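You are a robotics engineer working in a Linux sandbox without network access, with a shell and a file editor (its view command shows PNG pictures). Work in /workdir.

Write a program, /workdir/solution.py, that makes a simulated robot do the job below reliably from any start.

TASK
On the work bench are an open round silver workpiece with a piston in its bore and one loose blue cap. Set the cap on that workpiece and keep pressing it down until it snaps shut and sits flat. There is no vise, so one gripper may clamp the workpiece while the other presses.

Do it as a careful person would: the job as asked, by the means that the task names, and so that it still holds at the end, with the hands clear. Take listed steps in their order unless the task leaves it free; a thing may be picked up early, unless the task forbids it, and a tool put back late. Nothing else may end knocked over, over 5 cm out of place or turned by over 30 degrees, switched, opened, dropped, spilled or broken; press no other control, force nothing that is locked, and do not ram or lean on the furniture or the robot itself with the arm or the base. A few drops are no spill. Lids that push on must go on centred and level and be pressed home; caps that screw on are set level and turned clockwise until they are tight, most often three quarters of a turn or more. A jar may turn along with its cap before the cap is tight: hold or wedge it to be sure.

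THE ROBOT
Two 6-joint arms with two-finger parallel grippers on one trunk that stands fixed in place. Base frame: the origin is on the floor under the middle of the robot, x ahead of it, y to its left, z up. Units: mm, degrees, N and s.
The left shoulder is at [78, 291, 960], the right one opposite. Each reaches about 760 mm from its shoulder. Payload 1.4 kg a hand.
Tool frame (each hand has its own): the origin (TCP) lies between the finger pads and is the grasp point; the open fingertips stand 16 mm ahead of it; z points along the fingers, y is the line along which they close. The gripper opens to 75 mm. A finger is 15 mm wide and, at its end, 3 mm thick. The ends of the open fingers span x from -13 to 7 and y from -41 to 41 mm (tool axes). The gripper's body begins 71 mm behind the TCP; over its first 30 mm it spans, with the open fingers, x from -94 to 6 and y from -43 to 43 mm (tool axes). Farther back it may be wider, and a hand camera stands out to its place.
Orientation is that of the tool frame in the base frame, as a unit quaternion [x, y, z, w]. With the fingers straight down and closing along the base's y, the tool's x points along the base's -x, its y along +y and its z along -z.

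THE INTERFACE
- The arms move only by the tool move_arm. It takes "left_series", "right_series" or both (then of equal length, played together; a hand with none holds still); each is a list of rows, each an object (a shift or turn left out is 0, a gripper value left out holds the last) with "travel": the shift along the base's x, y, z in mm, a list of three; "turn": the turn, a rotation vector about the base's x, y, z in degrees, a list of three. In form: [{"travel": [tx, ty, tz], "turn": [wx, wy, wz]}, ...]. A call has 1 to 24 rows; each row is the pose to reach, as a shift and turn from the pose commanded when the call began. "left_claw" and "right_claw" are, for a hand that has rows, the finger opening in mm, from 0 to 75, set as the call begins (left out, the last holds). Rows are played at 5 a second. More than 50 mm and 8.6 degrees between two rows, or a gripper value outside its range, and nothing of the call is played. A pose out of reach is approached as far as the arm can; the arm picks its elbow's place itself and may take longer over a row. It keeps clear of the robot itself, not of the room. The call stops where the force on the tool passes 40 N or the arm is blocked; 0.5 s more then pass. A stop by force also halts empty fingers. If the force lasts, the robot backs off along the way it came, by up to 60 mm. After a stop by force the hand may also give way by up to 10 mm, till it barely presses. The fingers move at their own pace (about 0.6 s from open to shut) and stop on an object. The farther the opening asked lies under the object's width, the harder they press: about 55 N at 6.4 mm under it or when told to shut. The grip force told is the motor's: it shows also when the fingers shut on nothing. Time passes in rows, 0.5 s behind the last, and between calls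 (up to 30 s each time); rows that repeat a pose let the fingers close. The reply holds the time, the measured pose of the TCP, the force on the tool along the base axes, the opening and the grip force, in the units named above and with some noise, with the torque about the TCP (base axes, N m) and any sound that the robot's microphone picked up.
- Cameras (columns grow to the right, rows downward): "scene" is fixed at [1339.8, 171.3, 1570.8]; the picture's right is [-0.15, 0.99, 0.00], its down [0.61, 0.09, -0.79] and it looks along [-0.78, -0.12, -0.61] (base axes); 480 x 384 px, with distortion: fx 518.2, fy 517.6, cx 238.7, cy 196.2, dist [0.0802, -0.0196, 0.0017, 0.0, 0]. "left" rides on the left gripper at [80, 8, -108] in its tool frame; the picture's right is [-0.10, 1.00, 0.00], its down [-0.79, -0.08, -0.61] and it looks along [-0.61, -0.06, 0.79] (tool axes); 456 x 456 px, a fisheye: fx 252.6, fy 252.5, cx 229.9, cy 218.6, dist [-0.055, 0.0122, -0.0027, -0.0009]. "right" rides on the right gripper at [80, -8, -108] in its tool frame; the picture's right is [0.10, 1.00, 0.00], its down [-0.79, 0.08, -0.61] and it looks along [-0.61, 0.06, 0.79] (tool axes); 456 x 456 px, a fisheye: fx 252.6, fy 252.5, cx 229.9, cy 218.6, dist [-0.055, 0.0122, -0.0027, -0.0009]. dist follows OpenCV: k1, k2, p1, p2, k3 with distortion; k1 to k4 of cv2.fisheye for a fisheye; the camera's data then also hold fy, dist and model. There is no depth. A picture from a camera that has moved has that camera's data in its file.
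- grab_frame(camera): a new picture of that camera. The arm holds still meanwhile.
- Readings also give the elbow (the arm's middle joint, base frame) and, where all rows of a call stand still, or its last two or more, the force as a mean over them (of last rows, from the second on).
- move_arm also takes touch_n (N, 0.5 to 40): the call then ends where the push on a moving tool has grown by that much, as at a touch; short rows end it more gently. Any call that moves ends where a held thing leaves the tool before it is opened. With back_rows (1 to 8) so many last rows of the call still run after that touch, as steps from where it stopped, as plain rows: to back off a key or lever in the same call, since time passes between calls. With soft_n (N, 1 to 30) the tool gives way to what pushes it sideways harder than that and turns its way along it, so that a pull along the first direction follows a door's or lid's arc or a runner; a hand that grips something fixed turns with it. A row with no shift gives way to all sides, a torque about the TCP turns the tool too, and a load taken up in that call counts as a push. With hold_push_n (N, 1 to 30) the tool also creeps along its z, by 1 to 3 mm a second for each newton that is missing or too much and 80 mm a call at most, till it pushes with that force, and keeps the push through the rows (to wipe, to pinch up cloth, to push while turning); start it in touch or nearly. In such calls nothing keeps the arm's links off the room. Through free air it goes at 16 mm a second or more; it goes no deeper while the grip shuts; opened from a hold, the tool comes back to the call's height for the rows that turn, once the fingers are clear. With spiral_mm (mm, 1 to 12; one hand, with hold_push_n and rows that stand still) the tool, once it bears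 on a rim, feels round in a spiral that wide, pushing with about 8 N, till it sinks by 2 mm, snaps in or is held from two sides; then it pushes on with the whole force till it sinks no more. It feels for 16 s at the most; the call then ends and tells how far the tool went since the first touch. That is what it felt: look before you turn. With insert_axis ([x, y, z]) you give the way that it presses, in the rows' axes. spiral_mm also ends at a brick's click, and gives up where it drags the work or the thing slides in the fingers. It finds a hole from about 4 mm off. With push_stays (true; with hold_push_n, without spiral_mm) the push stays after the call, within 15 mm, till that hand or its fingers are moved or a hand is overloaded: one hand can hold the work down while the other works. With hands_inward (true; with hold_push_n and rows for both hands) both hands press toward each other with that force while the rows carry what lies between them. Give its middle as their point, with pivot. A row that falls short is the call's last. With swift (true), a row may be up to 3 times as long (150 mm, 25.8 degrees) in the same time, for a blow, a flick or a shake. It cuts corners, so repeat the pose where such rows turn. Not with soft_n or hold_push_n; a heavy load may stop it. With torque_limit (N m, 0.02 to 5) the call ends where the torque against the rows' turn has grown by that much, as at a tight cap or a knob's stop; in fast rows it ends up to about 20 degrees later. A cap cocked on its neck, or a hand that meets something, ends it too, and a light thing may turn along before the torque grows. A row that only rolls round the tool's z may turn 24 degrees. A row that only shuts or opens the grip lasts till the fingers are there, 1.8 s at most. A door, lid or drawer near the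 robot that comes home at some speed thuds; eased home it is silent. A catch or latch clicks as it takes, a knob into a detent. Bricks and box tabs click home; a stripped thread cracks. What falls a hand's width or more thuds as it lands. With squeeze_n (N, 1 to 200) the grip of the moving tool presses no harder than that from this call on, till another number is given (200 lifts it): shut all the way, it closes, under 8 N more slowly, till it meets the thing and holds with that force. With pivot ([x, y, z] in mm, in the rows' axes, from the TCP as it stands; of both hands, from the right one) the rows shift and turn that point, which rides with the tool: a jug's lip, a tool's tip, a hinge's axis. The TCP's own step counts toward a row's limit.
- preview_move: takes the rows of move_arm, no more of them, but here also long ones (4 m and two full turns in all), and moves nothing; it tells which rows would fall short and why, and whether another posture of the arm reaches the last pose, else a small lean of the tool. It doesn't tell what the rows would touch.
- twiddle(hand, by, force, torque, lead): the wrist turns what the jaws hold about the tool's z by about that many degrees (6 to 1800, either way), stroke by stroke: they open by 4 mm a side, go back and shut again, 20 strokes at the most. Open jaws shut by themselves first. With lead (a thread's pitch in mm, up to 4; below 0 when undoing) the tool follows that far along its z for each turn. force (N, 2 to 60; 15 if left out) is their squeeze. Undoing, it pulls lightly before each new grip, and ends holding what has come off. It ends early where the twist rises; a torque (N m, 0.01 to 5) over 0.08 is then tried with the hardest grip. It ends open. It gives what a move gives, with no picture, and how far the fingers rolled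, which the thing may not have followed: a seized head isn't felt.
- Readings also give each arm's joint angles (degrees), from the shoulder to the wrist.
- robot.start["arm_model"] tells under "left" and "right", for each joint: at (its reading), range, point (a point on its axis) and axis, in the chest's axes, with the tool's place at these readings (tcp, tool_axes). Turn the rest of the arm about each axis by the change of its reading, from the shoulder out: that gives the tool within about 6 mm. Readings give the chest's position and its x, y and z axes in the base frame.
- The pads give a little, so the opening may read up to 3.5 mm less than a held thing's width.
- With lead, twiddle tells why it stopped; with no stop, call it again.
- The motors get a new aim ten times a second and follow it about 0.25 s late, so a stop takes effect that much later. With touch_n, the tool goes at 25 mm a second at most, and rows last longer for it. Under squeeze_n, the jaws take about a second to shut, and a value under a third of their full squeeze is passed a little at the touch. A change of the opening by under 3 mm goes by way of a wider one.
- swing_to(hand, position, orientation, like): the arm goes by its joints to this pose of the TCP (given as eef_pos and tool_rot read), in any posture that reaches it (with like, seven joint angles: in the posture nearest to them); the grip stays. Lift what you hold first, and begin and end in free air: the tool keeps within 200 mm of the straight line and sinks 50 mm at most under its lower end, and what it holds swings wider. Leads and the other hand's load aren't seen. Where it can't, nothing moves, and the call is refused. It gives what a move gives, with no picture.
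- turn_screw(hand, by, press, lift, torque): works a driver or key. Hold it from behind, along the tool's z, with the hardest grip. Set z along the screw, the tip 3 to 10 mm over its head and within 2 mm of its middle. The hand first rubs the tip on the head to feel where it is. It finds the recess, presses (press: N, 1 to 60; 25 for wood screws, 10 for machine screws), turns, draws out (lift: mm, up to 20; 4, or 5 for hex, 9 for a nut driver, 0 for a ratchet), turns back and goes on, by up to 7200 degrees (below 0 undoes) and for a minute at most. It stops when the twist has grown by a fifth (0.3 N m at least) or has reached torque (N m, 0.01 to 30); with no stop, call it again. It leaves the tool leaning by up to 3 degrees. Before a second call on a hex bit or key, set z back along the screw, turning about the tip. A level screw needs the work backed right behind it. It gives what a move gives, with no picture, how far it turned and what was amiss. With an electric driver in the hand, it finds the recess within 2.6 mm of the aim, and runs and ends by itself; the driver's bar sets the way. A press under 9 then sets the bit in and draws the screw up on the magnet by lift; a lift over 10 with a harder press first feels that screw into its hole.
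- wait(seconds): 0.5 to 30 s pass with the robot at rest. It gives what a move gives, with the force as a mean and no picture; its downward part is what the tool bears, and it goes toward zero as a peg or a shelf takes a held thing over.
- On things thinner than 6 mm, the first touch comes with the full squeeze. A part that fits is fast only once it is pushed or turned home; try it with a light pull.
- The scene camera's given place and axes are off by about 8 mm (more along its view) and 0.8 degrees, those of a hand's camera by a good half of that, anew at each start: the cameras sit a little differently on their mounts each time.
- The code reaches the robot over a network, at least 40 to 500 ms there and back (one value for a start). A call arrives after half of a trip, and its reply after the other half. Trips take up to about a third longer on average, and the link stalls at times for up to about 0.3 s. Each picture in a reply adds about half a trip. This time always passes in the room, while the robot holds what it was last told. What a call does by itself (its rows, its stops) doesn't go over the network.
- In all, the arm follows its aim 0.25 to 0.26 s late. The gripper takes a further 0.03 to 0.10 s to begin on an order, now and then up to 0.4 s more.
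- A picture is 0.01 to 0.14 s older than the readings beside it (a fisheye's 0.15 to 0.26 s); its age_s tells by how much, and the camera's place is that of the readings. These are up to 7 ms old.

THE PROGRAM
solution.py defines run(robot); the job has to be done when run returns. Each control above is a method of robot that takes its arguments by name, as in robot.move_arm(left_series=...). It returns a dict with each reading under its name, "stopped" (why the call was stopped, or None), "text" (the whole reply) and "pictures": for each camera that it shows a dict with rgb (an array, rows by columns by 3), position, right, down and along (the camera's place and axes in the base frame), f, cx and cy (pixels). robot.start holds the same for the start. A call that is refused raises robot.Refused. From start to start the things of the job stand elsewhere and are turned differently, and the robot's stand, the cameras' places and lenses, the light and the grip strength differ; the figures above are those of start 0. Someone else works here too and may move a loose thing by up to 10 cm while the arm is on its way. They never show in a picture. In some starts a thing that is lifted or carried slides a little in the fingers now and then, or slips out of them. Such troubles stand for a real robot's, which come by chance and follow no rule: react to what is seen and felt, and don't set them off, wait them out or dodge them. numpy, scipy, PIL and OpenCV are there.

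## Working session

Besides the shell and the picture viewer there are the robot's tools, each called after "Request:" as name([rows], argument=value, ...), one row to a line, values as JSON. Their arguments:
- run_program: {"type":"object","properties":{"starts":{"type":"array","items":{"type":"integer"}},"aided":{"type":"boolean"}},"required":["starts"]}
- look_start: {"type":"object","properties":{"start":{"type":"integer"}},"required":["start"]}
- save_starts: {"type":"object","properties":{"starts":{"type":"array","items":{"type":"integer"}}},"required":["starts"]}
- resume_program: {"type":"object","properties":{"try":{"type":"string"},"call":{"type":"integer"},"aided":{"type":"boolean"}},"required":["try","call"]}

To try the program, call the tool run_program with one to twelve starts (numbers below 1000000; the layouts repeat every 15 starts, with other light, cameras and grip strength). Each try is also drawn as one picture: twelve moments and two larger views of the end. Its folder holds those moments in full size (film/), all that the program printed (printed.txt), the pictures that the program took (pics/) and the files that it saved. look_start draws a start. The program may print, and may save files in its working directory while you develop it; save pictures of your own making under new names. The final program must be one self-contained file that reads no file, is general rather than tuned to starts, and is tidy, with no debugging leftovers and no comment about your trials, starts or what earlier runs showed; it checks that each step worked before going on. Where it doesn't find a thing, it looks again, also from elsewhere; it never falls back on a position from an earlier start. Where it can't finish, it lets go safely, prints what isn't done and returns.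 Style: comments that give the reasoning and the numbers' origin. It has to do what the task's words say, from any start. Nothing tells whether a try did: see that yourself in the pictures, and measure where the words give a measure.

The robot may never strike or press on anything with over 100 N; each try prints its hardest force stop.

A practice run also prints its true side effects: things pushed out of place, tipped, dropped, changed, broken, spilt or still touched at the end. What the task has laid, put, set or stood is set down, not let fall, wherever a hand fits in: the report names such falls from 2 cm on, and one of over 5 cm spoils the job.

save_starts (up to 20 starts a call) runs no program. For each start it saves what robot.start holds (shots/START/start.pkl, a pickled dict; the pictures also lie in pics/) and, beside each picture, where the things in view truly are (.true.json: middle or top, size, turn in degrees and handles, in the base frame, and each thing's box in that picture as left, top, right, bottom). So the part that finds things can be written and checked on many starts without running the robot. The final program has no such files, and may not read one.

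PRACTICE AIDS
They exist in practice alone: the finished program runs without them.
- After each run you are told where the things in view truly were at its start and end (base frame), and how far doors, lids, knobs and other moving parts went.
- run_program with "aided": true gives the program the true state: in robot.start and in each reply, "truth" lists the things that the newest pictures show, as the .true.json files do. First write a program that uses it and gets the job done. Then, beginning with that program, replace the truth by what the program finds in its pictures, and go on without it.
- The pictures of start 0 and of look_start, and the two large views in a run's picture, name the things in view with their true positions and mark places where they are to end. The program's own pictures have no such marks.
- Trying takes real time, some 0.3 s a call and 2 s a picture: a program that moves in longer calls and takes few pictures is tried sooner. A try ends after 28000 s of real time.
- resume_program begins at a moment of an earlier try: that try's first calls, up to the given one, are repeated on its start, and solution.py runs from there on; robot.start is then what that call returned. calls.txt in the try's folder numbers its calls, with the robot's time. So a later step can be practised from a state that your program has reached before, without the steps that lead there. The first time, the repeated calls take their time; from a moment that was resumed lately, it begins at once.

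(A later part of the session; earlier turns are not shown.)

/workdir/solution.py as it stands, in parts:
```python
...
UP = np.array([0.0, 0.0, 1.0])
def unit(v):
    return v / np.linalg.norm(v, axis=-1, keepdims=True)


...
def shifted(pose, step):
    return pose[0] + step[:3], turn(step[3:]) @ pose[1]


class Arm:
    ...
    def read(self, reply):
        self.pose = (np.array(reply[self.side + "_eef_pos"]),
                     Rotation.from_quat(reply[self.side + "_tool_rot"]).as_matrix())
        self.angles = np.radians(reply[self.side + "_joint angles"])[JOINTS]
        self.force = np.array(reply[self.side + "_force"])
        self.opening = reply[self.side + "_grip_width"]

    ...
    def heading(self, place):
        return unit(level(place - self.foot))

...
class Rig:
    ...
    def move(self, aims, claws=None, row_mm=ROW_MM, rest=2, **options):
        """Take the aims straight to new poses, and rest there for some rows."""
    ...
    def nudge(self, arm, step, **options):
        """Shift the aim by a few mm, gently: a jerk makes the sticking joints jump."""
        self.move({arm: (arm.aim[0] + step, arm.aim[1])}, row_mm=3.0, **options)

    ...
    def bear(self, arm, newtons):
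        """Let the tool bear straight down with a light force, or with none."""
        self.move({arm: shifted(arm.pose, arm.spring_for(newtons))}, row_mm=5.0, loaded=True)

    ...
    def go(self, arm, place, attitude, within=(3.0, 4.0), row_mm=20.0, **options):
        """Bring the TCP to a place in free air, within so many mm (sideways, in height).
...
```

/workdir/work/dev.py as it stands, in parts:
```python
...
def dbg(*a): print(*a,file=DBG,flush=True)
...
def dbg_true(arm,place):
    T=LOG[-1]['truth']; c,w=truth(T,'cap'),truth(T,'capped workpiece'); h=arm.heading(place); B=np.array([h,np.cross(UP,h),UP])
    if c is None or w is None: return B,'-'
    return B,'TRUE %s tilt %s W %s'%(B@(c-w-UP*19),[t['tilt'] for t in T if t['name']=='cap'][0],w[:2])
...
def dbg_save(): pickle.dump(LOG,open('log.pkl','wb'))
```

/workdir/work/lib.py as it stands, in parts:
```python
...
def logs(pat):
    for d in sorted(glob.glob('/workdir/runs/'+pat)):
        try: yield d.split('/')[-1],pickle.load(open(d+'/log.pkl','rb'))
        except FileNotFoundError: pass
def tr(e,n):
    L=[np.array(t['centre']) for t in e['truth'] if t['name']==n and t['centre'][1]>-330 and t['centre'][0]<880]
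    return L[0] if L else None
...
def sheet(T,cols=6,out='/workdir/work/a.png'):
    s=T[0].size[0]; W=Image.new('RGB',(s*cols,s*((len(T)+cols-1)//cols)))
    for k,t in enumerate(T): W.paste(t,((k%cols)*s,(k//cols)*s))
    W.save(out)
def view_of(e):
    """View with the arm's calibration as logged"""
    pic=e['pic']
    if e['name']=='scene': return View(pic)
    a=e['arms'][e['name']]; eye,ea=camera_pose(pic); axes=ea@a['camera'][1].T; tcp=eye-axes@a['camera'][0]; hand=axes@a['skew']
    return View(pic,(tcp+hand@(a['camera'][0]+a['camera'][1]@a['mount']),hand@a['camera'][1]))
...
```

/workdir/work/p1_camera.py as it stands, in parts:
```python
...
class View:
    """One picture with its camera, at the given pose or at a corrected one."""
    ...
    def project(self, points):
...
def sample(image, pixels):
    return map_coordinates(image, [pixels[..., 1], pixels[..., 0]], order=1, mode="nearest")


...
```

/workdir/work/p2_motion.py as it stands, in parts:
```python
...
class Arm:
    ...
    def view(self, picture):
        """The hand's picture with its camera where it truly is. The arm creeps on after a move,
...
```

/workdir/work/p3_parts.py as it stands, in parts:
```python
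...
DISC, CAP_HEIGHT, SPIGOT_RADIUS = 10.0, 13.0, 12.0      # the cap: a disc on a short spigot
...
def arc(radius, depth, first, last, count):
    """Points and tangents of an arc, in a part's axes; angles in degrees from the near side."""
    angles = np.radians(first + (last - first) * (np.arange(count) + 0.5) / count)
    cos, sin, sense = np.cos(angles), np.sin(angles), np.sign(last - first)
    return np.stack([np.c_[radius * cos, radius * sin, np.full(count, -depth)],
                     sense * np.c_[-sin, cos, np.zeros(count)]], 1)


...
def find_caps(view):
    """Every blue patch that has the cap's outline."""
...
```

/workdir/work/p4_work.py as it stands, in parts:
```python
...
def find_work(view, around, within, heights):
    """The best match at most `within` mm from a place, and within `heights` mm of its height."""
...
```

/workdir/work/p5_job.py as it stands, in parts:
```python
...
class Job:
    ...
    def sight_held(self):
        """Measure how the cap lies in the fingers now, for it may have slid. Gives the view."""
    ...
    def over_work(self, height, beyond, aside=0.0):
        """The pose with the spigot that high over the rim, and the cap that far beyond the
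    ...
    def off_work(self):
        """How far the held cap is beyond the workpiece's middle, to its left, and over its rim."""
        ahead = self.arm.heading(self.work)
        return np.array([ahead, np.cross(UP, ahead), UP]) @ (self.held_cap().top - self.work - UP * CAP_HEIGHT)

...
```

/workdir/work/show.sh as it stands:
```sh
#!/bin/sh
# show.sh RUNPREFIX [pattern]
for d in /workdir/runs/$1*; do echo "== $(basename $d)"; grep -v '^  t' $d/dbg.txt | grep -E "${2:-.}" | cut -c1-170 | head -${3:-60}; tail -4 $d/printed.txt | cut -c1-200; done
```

```bash
cd /workdir/work; cat x4.py | head -50; grep -v '^  t' ../runs/025_start3/dbg.txt | grep -E "held|grip miss" | head -20; grep -n "grab_frame" ../runs/025_start25/calls.txt | head -10 | tr '\n' ' '
```

```text
def run(robot):
    g=Rig(robot); R,L=g.arms; out=[]
    arm=R; P=np.array([620,-60,880.])
    for extra in (1,12):
      lean=arm.lean_for(P+UP*10,35)+extra; att=arm.attitude(P,lean); h=arm.heading(P); B=np.array([h,np.cross(UP,h),UP])
      g.move({arm:(P+UP*45-h*15,att)}); g.move({arm:(P,att)},row_mm=8,rest=4)
      for mode in ('wait','zero','zero3','tiny','lat','lat_rest','down','down_rest'):
            p0=arm.pose[0]; q0=arm.angles.copy(); path=[]
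            for k in range(8):
                if mode=='wait': arm.read(robot.wait(seconds=.7))
                elif mode=='zero': g.move({arm:arm.aim},rest=0)
                elif mode=='zero3': g.move({arm:arm.aim},rest=3)
                elif mode=='tiny': g.move({arm:(arm.aim[0]+B[1]*.05,att)},rest=0)
                elif mode[:3]=='lat': g.move({arm:(arm.aim[0]+B[1]*.7,att)},rest=3*('rest' in mode))
                else: g.move({arm:(arm.aim[0]-UP*2,att)},rest=3*('rest' in mode))
                path.append(B@(arm.pose[0]-p0))
            path=np.array(path)
            dbg('##',mode,'q3',np.degrees(arm.angles[2]),'dq',np.degrees(arm.angles-q0)); dbg('##   r',path[:,0],'l',path[:,1],'z',path[:,2])
grip miss [-0.1 -0.1  1.2]
[pic 5] held [-0.6  0.1  9. ] [-0.9 -0.9] 1.00 depth 9.6
grip miss [-0.3  0.   0.3]
[pic 7] held [1.4 0.1 8. ] [0.1 0.3] 0.98 depth 9.1
[pic 8] held [1.2 0.1 8.1] [ 0.  -0.1] 0.94 depth 9.1
[pic 9] held [1.2 0.  8.1] [0.2 0. ] 0.99 depth 9.2
[pic 10] held [ 0.9 -0.   8.5] [-0.4 -0.3] 0.94 depth 9.0
[pic 11] held [ 0.8 -0.   8.8] [-0.4 -0.2] 0.95 depth 8.8
[pic 12] held [0.9 0.  8.8] [ 0.4 -0.2] 1.00 depth 8.8
[pic 15] held [1.1 0.1 8.5] [0.5 0.4] 1.00 depth 8.9
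[pic 16] held [1.  0.  8.6] [0.  0.1] 1.00 depth 8.9
[pic 17] held [ 0.9 -0.   8.5] [ 0.4 -0.1] 0.99 depth 9.1
2:2 3.1 s grab_frame 3:3 3.6 s grab_frame 6:6 14.1 s grab_frame 12:12 24.3 s grab_frame 16:16 29.4 s grab_frame 32:32 54.9 s grab_frame 38:38 64.3 s grab_frame 44:44 76.4 s grab_frame 48:48 84.3 s grab_frame 50:50 90.7 s grab_frame 
```

```bash
cd /workdir; ls shots | tr '\n' ' '; for d in runs/024_start13 runs/025_start{1,21,27}; do grep -v '^  t' $d/dbg.txt | grep held | tail -2 | head -1; done; grep -B3 "pic 8\]" runs/025_start25/dbg.txt | cut -c1-150
```

```text
0 1 10 11 12 13 14 15 16 17 18 19 2 3 4 5 6 7 8 9 [pic 12] held [ 1.3 -0.4 12.6] [-0.1 -0.4] 0.91 depth 5.8
[pic 16] held [ 2.9 -0.3  9.7] [0.3 0.8] 0.85 depth 6.5
[pic 14] held [-0.2  0.1  9.9] [0.7 0.3] 0.93 depth 8.7
[pic 8] held [ 0.3  0.3 11.2] [ 0.6 -0.5] 0.95 depth 7.5
  t 80.7 r at [713.5  -6.9 854.5] err [-0.8  0.1  3.8] [ 0.1 -0.   0. ] F [-7.7 -3.7  0.7] w 38.6 q3 41
  t 82.4 r at [714.7  -6.9 852.6] err [0.5 0.6 7.9] [ 0.1 -0.3 -0.1] F [-1.7 -1.3  1.3] w 38.6 q3 41
  t 84.1 r at [712.9  -7.9 842.9] err [-0.2  0.2  4.2] [ 0.1 -0.1 -0.1] F [1.7 1.1 1.6] w 38.6 q3 43
[pic 8] held [3.  0.2 8.9] [-8.5 -3.3] 0.88 depth 6.7
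```

Request:
save_starts(starts=[25])

```text
shots/25: start.pkl, pics/000_scene.true.json, pics/000_right.true.json, pics/000_left.true.json
```

```bash
cd /workdir; cat > work/x5.py <<'E'

def revive(robot, start, run_name, pic, side, held, work, err):
    class R:
        def __getattr__(s, k): return getattr(robot, k)
    r = R(); r.start = pickle.load(open('/workdir/shots/%d/start.pkl' % start, 'rb'))
    job = Job(r); e = pickle.load(open('/workdir/runs/%s/log.pkl' % run_name, 'rb'))[pic]
    job.arm = arm = [a for a in job.rig.arms if a.side == side][0]
    arm.mount, arm.skew = e['arms'][side]['mount'], e['arms'][side]['skew']
    arm.read(robot.wait(seconds=0.5)); arm.aim = shifted(arm.pose, -np.r_[err[:3], np.radians(err[3:])])
    job.held = np.array(held[0]), unit(np.r_[np.radians(held[1]), 1.0]) @ arm.hand
    job.work = np.array(work); job.sight_held()
    return job

def run(robot):
    job = revive(robot, 25, '025_start25', 8, 'right', ([3, .2, 8.9], [-8.5, -3.3]), [728.0, -1.6, 814.2], [-0.2, 0.2, 4.2, .1, -.1, -.1])
    rig, arm = job.rig, job.arm
    ahead = arm.heading(job.work)
    def st(tag):
        job.sight_held(); dbg(tag, job.off_work(), 'w', arm.opening, dbg_true(arm, job.work)[1])
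    st('start')
    rig.go(arm, *job.over_work(6.0, -4.0), (0.7, 2.5), row_mm=3.0); st('over')
    rig.move({arm: arm.aim}, claws={arm: 0.0}, rest=5, squeeze_n=6.0); st('light')
    rig.move({arm: (arm.tcp - UP * (job.off_work()[2] + 10), arm.aim[1])}, row_mm=3.0, loaded=True); st('down')
    for n in (2, 3, 4):
        rig.bear(arm, n); st('bear %d' % n)
    for i in range(5):
        beyond, aside, height = job.off_work()
        rig.nudge(arm, 1.5 * ahead - 0.4 * aside * np.cross(UP, ahead) - 0.4 * UP, loaded=True); st('draw %s' % rig.snapped)
    dbg_save()
E
cat work/p[0-5]_*.py work/dev.py work/x5.py > solution.py
```

```text
(no output)
```

Request:
resume_program(try="025_start25", call=48, aided=true)

```text
start 25: the program ran to its end; ended at 125 s after 37 calls; force stops 0; side effects: capped silver/cap is still touched; picture: runs/030_start25/film.png
truly, at the start (base frame, mm): capped workpiece middle [723.0, 0.0, 797.0], turned -90.0 degrees; cap middle [710.0, -130.0, 791.0], turned -90.0 degrees
truly, at the end (base frame, mm): capped workpiece middle [724.0, 1.0, 797.0], turned -88.0 degrees; cap middle [725.0, 2.0, 815.0], turned -78.0 degrees; sponge middle [943.0, -30.0, 801.0]; steel parts dish middle [978.0, 100.0, 806.0], turned -90.0 degrees; hex key middle [910.0, -210.0, 787.0], turned -70.0 degrees; cross screwdriver middle [1053.0, -140.0, 800.0], turned -86.0 degrees; piston middle [912.0, -328.0, 798.0], turned -90.0 degrees; piston middle [972.0, -334.0, 798.0], turned -90.0 degrees; piston middle [926.0, -364.0, 798.0], turned -90.0 degrees; piston tray middle [945.0, -380.0, 793.0], turned -90.0 degrees
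```

```bash
cd /workdir/work; sh show.sh 029 . 50
```

```text
== 029*grep: /workdir/runs/029*/dbg.txt: No such file or directory
tail: cannot open '/workdir/runs/029*/printed.txt' for reading: No such file or directory
```

```bash
cd /workdir/work; grep -v '^  t' ../runs/030_start25/dbg.txt | sed 's/\[pic [0-9]*\] //' | paste - - | cut -c1-200;  grep '^  t' ../runs/030_start25/dbg.txt | tail -11 | cut -c1-120
```

```text
held [3.  0.2 9. ] [-8.5 -3.3] 0.87 depth 6.7	held [3.  0.2 8.9] [-8.5 -3.3] 0.88 depth 6.7
start [-10.    0.7   9.3] w 38.6 TRUE [-8.5  0.5  8. ] tilt 11 W [723.   0.]	held [3.1 0.3 8.9] [-8.8 -3.5] 0.85 depth 6.6
over [-3.6 -0.5  5.6] w 38.6 TRUE [-1.8  0.8  5. ] tilt 11 W [723.   0.]	held [3.  0.3 9.1] [-8.9 -3.5] 0.84 depth 6.6
light [-3.8 -0.1  3.2] w 39.0 TRUE [-2.7  1.2  2. ] tilt 11 W [723.   0.]	held [2.8 0.2 9.3] [-6.3 -3. ] 0.78 depth 6.5
down [-1.4  0.7  1.6] w 39.0 TRUE [-0.9  0.4  1. ] tilt 8 W [723.   0.]	held [2.4 0.3 9.1] [-0.6  0.3] 0.75 depth 6.5
bear 2 [-1.9  1.3 -0.8] w 39.0 TRUE [-0.9  0.4 -1. ] tilt 0 W [722.   0.]	held [1.8 0.2 7.9] [-2.4 -1.1] 0.64 depth 7.7
bear 3 [-2.7  0.9 -1.1] w 39.0 TRUE [-0.9  0.4 -1. ] tilt 0 W [722.   0.]	held [0.6 0.3 7.5] [-1.7 -0.6] 0.68 depth 9.0
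bear 4 [-2.6  0.8 -1.5] w 39.0 TRUE [ 0.  0. -1.] tilt 0 W [721.   0.]	held [0.8 0.2 6.7] [-2.5 -1. ] 0.63 depth 9.3
draw False [-3.7  1.  -1.7] w 39.0 TRUE [ 0.  0. -1.] tilt 0 W [721.   0.]	held [0.9 0.2 7.1] [-1.1 -0.4] 0.68 depth 8.9
draw False [-2.8  0.8 -2. ] w 39.0 TRUE [ 0.  0. -1.] tilt 0 W [721.   0.]	held [0.5 0.2 7. ] [-2.  -1.2] 0.70 depth 9.3
draw False [-1.7 -0.2 -1.7] w 39.0 TRUE [ 0.  0. -1.] tilt 0 W [722.   0.]	held [-0.7  0.2  8.5] [-1.6 -1.2] 0.79 depth 9.6
draw False [ 2.4 -0.  -1.6] w 39.0 TRUE [ 0.9 -0.4 -1. ] tilt 0 W [723.   1.]	held [-0.5  0.4  8.4] [-1.3 -0.5] 0.79 depth 9.4
draw False [ 3.5  0.5 -2. ] w 39.0 TRUE [ 1.3  0.5 -1. ] tilt 0 W [724.   1.]	
  t 104.5 r at [719.2  -6.3 839.4] err [0.3 0.6 5.5] [ 0.2 -0.3 -0.1] F [2.5 0.8 1.3] w 38.6 q3 37
  t 106.8 r at [718.6  -6.4 837. ] err [-0.3  0.5  3.1] [ 0.1 -0.2 -0.1] F [2.3 1.4 1.2] w 39.0 q3 38
  t 109.1 r at [720.1  -4.8 835. ] err [ 1.4  1.4 10.8] [ 0.4 -0.8 -0.1] F [-1.8 -0.6  2.9] w 39.0 q3 37
  t 111.4 r at [719.6  -4.6 832.3] err [ 9.   4.2 21.6] [ 1.6 -3.2  0. ] F [2.9 1.3 1.7] w 39.0 q3 37
  t 113.7 r at [719.7  -4.4 831. ] err [15.   6.6 35.1] [ 2.4 -5.4  0.1] F [-0.9 -0.4  2.5] w 39.0 q3 37
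  t 115.9 r at [719.7  -4.9 829.1] err [20.6  8.8 46.4] [ 3.3 -7.1 -0. ] F [-0.9  0.8  4.1] w 39.0 q3 37
  t 117.6 r at [719.5  -4.7 828.9] err [18.9  8.6 46.6] [ 3.  -6.7  0. ] F [-7.6 -3.   3.6] w 39.0 q3 36
  t 119.3 r at [720.1  -4.7 828.8] err [18.   8.4 46.9] [ 3.  -6.4  0. ] F [-6.6 -2.7  5.5] w 39.0 q3 34
  t 121.1 r at [721.4  -5.  828.8] err [17.8  7.8 47.3] [ 2.8 -6.2 -0. ] F [-7.7 -2.8  4.7] w 39.0 q3 32
  t 122.8 r at [723.   -3.9 828.8] err [18.   8.2 47.7] [ 2.8 -6.2 -0. ] F [-6.3 -2.6  5.2] w 39.0 q3 29
  t 124.5 r at [724.3  -3.4 828.5] err [18.   8.1 47.8] [ 2.8 -6.2 -0. ] F [-6.7 -2.3  5.3] w 39.0 q3 26
```

```bash
cd /workdir/work; cat > t28.py <<'E'
from lib import *
T=[]
for s in (1,14,2,11):
    st=pickle.load(open('/workdir/shots/%d/start.pkl'%s,'rb')); p=st['pictures']['scene']; v=View(p)
    im=Image.fromarray(p['rgb']).resize((960,768),Image.BICUBIC); dr=ImageDraw.Draw(im)
    for x in range(450,751,50):
        u=2*v.project(np.array([[x,y,785.] for y in (-300,-250)])); dr.line([tuple(a) for a in u],fill='red'); dr.text(tuple(u[0]-[22,4]),str(x),fill='yellow')
    T.append(im.crop((130,200,630,700)))
sheet(T,4)
for name,L in logs('0[12]*'):
    if not L or not isinstance(L[0],dict) or 'truth' not in L[0]: continue
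    c=[tr(e,'cap') for e in L]; w=[tr(e,'capped workpiece') for e in L]
    c=[x for x in c if x is not None]; w=[x for x in w if x is not None]
    j=[(a,b) for a,b in zip(c,c[1:]) if abs(a[2]-791)<1 and abs(b[2]-791)<1 and np.linalg.norm(a-b)>8]
    k=[(a,b) for a,b in zip(w,w[1:]) if np.linalg.norm(a-b)>15]
    if j or k: print(name,j,k)
E
python3 t28.py; grep spot ../runs/02[45]*/dbg.txt
```

```text
025_start25 [] [(array([724.,   0., 797.]), array([739.,   7., 797.]))]
../runs/024_start1/dbg.txt:spot [622.5 -35.9 787.4]
../runs/024_start13/dbg.txt:spot [623.9 -39.  771.4]
../runs/025_start1/dbg.txt:spot [624.  -32.8 787.7]
../runs/025_start25/dbg.txt:spot [ 708.3 -161.8  789.1]
../runs/025_start25/dbg.txt:spot [683.7 -74.1 789. ]
../runs/025_start29/dbg.txt:spot [618.4 -43.  789.9]
../runs/025_start29/dbg.txt:spot [616.3  -8.4 789. ]
../runs/025_start29/dbg.txt:spot [618.5  -6.5 786.6]
```

View /workdir/work/a.png

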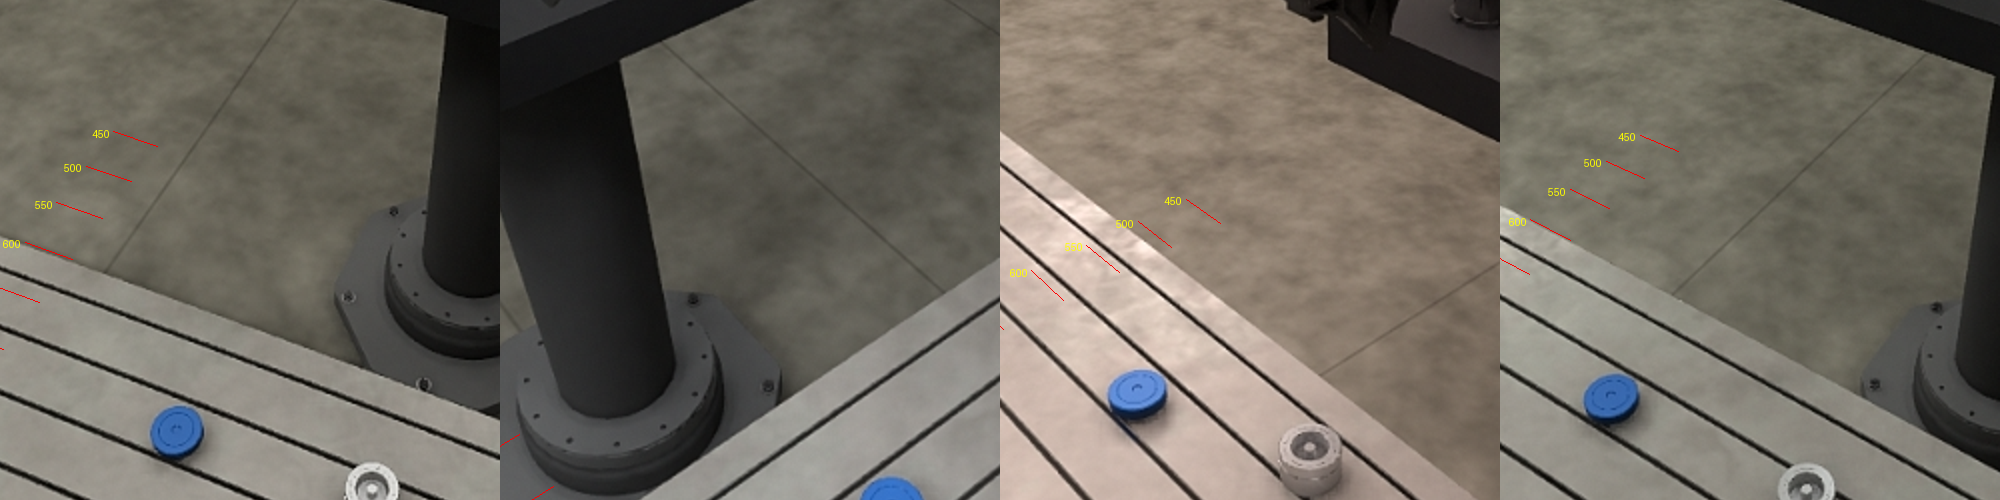

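```bash
cd /workdir/work; cat > t29.py <<'E'
from lib import *
def top(v,c,z):
    g=np.arange(-200,200,1.0); P=np.stack(np.broadcast_arrays(c[0]-g[:,None],c[1]-g[None,:],z),-1)
    px=v.project(P); im=Image.fromarray(np.stack([sample(v.rgb[...,i],px) for i in range(3)],-1).astype(np.uint8))
    dr=ImageDraw.Draw(im); dr.ellipse([197,197,203,203],outline='red'); dr.line([0,302,15,302],fill='red'); return im
T=[]
for run,s in (('025_start1',1),('024_start13',13),('025_start29',14)):
    L=list(logs(run))[0][1]; st=pickle.load(open('/workdir/shots/%d/start.pkl'%s,'rb'))
    for i in (0,2):
        v=view_of(L[i]); t=tr(L[i],'cap'); c=min(find_caps(v),key=lambda c:np.linalg.norm(c.top-t)); T.append(top(v,c.top,c.top[2]-13))
    v=View(st['pictures']['scene']); cs=find_caps(v); c=min(cs,key=lambda c:np.linalg.norm(c.top-t)); print(c.top,t,c.quality)
    ray=unit(c.top-v.eye); p=v.eye+ray*(798-v.eye[2])/ray[2]; print(p); T.append(top(v,p,785))
sheet(T,3)
E
python3 t29.py
```

```text
[695.3 -95.8 754.5] [710. -80. 791.] 1.0
[711.1 -79.8 798. ]
[ 636.6 -136.7  728.3] [660. -80. 791.] 0.9166666666666666
[666.8 -82.3 798. ]
[650.1 -87.  787.7] [660. -80. 791.] 0.9583333333333334
[654.2 -90.8 798. ]
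```

View /workdir/work/a.png

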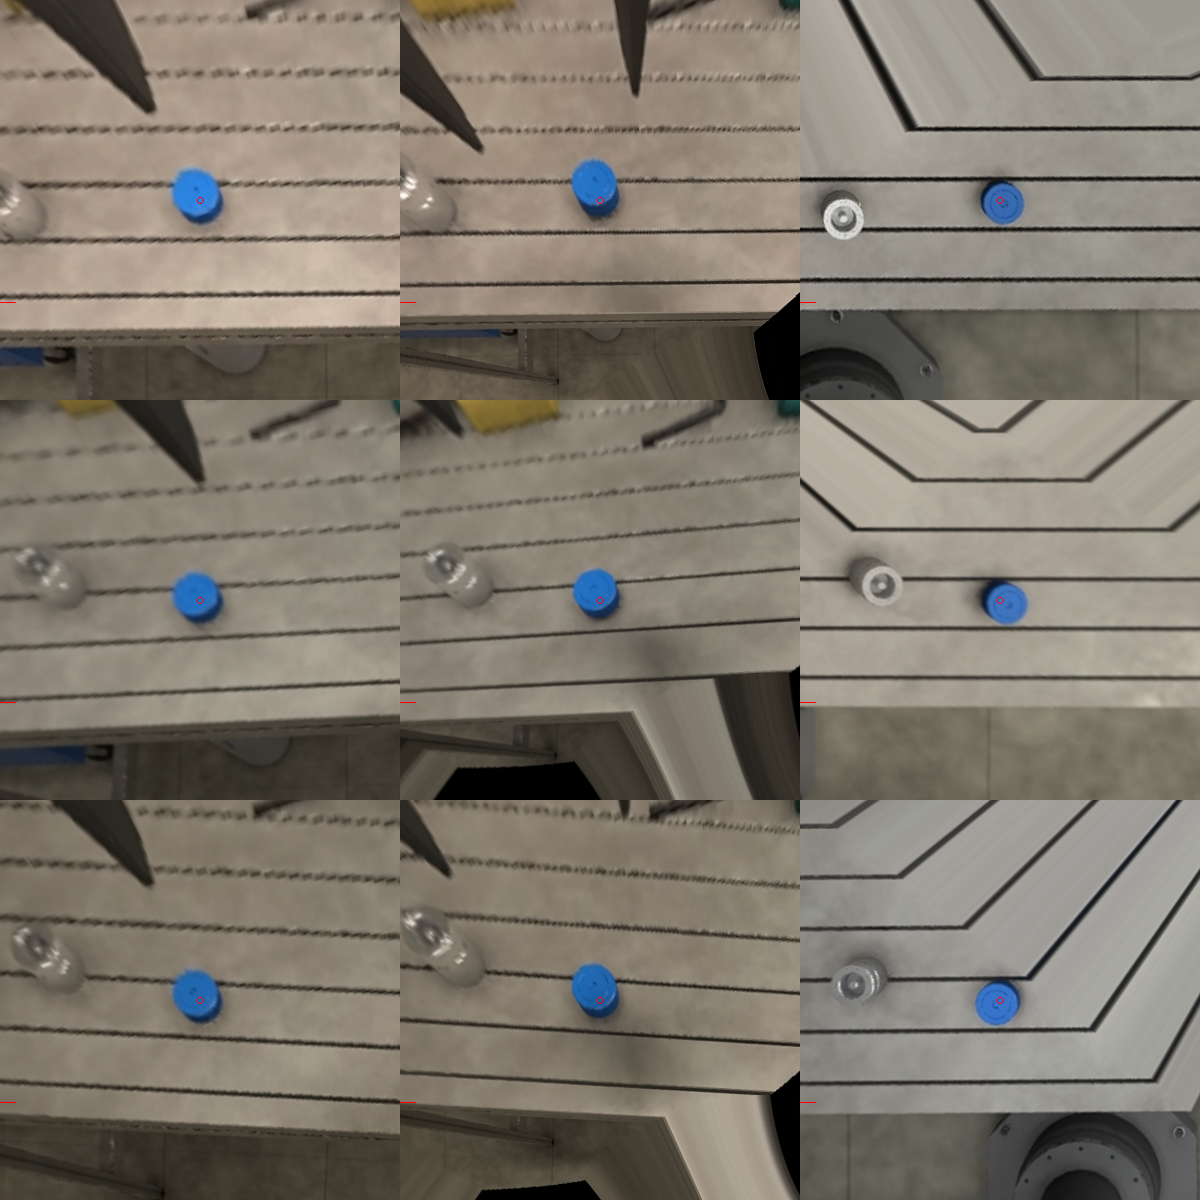

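```bash
cd /workdir/work; cat > t30.py <<'E'
from lib import *
from multiprocessing import Pool
def bench_mask(view, cap_top):
    ring = view.project(cap_top - UP * CAP_HEIGHT + np.concatenate([arc(r, 0.0, 0, 360, 24)[:, 0] for r in (40, 50)]))
    shade = np.log(cv2.medianBlur(view.rgb.astype(np.uint8), 7) + 20.0)
    usual = np.median([sample(shade[..., i], ring) for i in range(3)], axis=1)
    return np.abs(shade - usual).max(2) < 0.3
def job(a):
    name,i,e=a; v=view_of(e); t=tr(e,'cap'); w=tr(e,'capped workpiece')
    if t is None or w is None: return None
    cs=[c for c in find_caps(v) if np.linalg.norm(c.top-t)<110]
    if not cs: return None
    c=cs[0]; m=bench_mask(v,c.top)
    # true pixel: anchored at the cap
    k=np.linalg.norm(c.top-v.eye)/np.linalg.norm(t+UP*7-v.eye); wt=c.top+k*(w+UP*13-t-UP*7)
    find_work(v,c.top+UP*12,400,30); A=list(find_work.all)
    out=[]
    for f in A:
        ring=v.project(f.top-UP*25+np.concatenate([arc(r,0.,0,360,24)[:,0] for r in (30,40)]))
        out.append((round(float(f.quality),2),'T' if np.linalg.norm(v.project(f.top)-v.project(wt))<14 else 'f',round(float(sample(m.astype(float),ring).mean()),2),int(np.linalg.norm(f.top[:2]-wt[:2]))))
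    return name,i,e['name'][0],sorted(out,reverse=True),(Image.fromarray((v.rgb*(0.35+0.65*m[...,None])).astype(np.uint8)).rotate(180).resize((228,228)))
J=[];seen=set()
for name,L in logs('02[1-5]*'):
    for i,e in enumerate(L):
        if 'survey' in e['tag'] and (name[4:],i) not in seen: seen.add((name[4:],i)); J.append((name,i,e))
with Pool(2) as p: R=[r for r in p.map(job,J) if r]
for r in R: print(*r[:4])
sheet([r[4] for r in R],7)
E
OMP_NUM_THREADS=1 python3 t30.py
```

```text
021_start0 0 r [(0.45, 'f', 0.0, 231), (0.41, 'f', 0.54, 338), (-0.75, 'T', 1.0, 6)]
021_start0 1 l [(0.64, 'T', 0.96, 30), (0.55, 'f', 0.0, 156), (0.29, 'T', 0.96, 30)]
021_start2 0 r [(0.74, 'T', 0.86, 10), (0.5, 'f', 0.17, 114), (0.38, 'f', 0.18, 125)]
021_start5 0 r [(0.61, 'T', 0.96, 19), (0.44, 'f', 1.0, 43), (0.43, 'f', 0.06, 531)]
021_start5 1 l [(0.65, 'T', 0.82, 11), (0.49, 'f', 0.1, 214), (0.39, 'f', 0.1, 215)]
021_start7 1 l [(0.68, 'T', 0.94, 22), (0.6, 'T', 0.85, 14), (0.25, 'T', 0.93, 21)]
022_start3 0 r [(0.57, 'T', 0.64, 24), (0.44, 'f', 0.24, 109), (0.43, 'f', 0.26, 120)]
022_start3 1 l [(0.72, 'T', 0.86, 6), (0.67, 'T', 0.82, 2), (0.31, 'T', 0.86, 7)]
022_start8 0 r [(0.54, 'T', 0.93, 5), (0.36, 'T', 0.91, 15), (-0.1, 'T', 0.81, 18)]
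022_start8 1 l [(0.71, 'T', 0.91, 30), (0.09, 'T', 0.91, 30), (-1.87, 'T', 0.91, 30)]
024_start1 0 r [(0.41, 'f', 0.0, 322), (0.33, 'f', 0.0, 210), (0.12, 'f', 0.08, 268)]
024_start1 1 l [(0.59, 'T', 0.88, 37), (0.53, 'f', 0.0, 214), (0.23, 'f', 0.0, 214)]
024_start10 0 r [(0.7, 'T', 0.95, 25), (0.36, 'f', 0.0, 263), (0.21, 'f', 0.0, 200)]
024_start10 1 l [(0.48, 'f', 0.0, 368), (0.48, 'f', 0.0, 276), (0.42, 'T', 0.68, 12)]
024_start13 0 r [(0.44, 'f', 0.0, 229), (0.4, 'f', 0.02, 277), (0.39, 'f', 0.56, 395)]
024_start13 1 l [(0.54, 'T', 0.91, 9), (0.37, 'f', 0.12, 186), (0.35, 'f', 0.0, 362)]
025_start21 0 r [(0.63, 'T', 0.68, 4), (0.53, 'f', 0.27, 125), (0.36, 'f', 0.28, 95)]
025_start21 1 l [(0.8, 'T', 0.88, 6), (0.77, 'T', 0.86, 4), (0.37, 'f', 0.16, 209)]
025_start25 0 r [(0.58, 'T', 0.96, 18), (0.38, 'f', 0.5, 391), (0.38, 'f', 0.0, 207)]
025_start25 16 r [(0.43, 'f', 0.0, 281), (0.37, 'f', 0.0, 272), (-0.16, 'T', 0.8, 20)]
025_start25 17 l [(0.51, 'f', 0.0, 286), (-0.09, 'f', 0.0, 296), (-0.1, 'f', 0.0, 296)]
025_start25 26 r [(0.41, 'T', 0.91, 2), (0.35, 'f', 0.0, 234), (0.14, 'f', 0.0, 343)]
025_start25 27 l [(0.65, 'T', 0.92, 32), (0.49, 'f', 0.0, 289), (0.48, 'f', 0.69, 459)]
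025_start25 28 r [(0.44, 'f', 0.0, 253), (0.39, 'f', 0.0, 313), (0.39, 'f', 0.0, 309)]
025_start25 29 l [(0.52, 'f', 0.0, 272), (0.46, 'T', 0.82, 10), (0.31, 'f', 0.0, 272)]
025_start25 30 r [(0.36, 'f', 0.58, 420), (0.35, 'f', 0.56, 436), (0.26, 'f', 0.0, 252)]
025_start25 31 l [(0.43, 'f', 0.08, 311), (0.35, 'f', 0.1, 317), (0.33, 'f', 0.55, 296)]
025_start25 32 r [(0.35, 'f', 0.0, 327), (0.33, 'f', 0.0, 395), (-0.37, 'f', 0.0, 329)]
025_start25 33 l [(0.5, 'f', 0.0, 387), (0.38, 'f', 0.0, 393), (0.33, 'f', 0.0, 386)]
025_start27 0 r [(0.63, 'T', 0.79, 6), (0.47, 'f', 0.33, 108), (0.39, 'T', 0.91, 5)]
025_start27 1 l [(0.66, 'T', 0.71, 18), (0.17, 'T', 0.71, 18), (0.08, 'T', 0.71, 17)]
025_start29 0 r [(0.54, 'T', 0.94, 17), (0.33, 'f', 0.54, 360), (0.32, 'f', 0.56, 369)]
025_start29 1 l [(0.55, 'T', 0.82, 8), (0.37, 'f', 0.72, 436), (0.34, 'f', 0.67, 430)]
```

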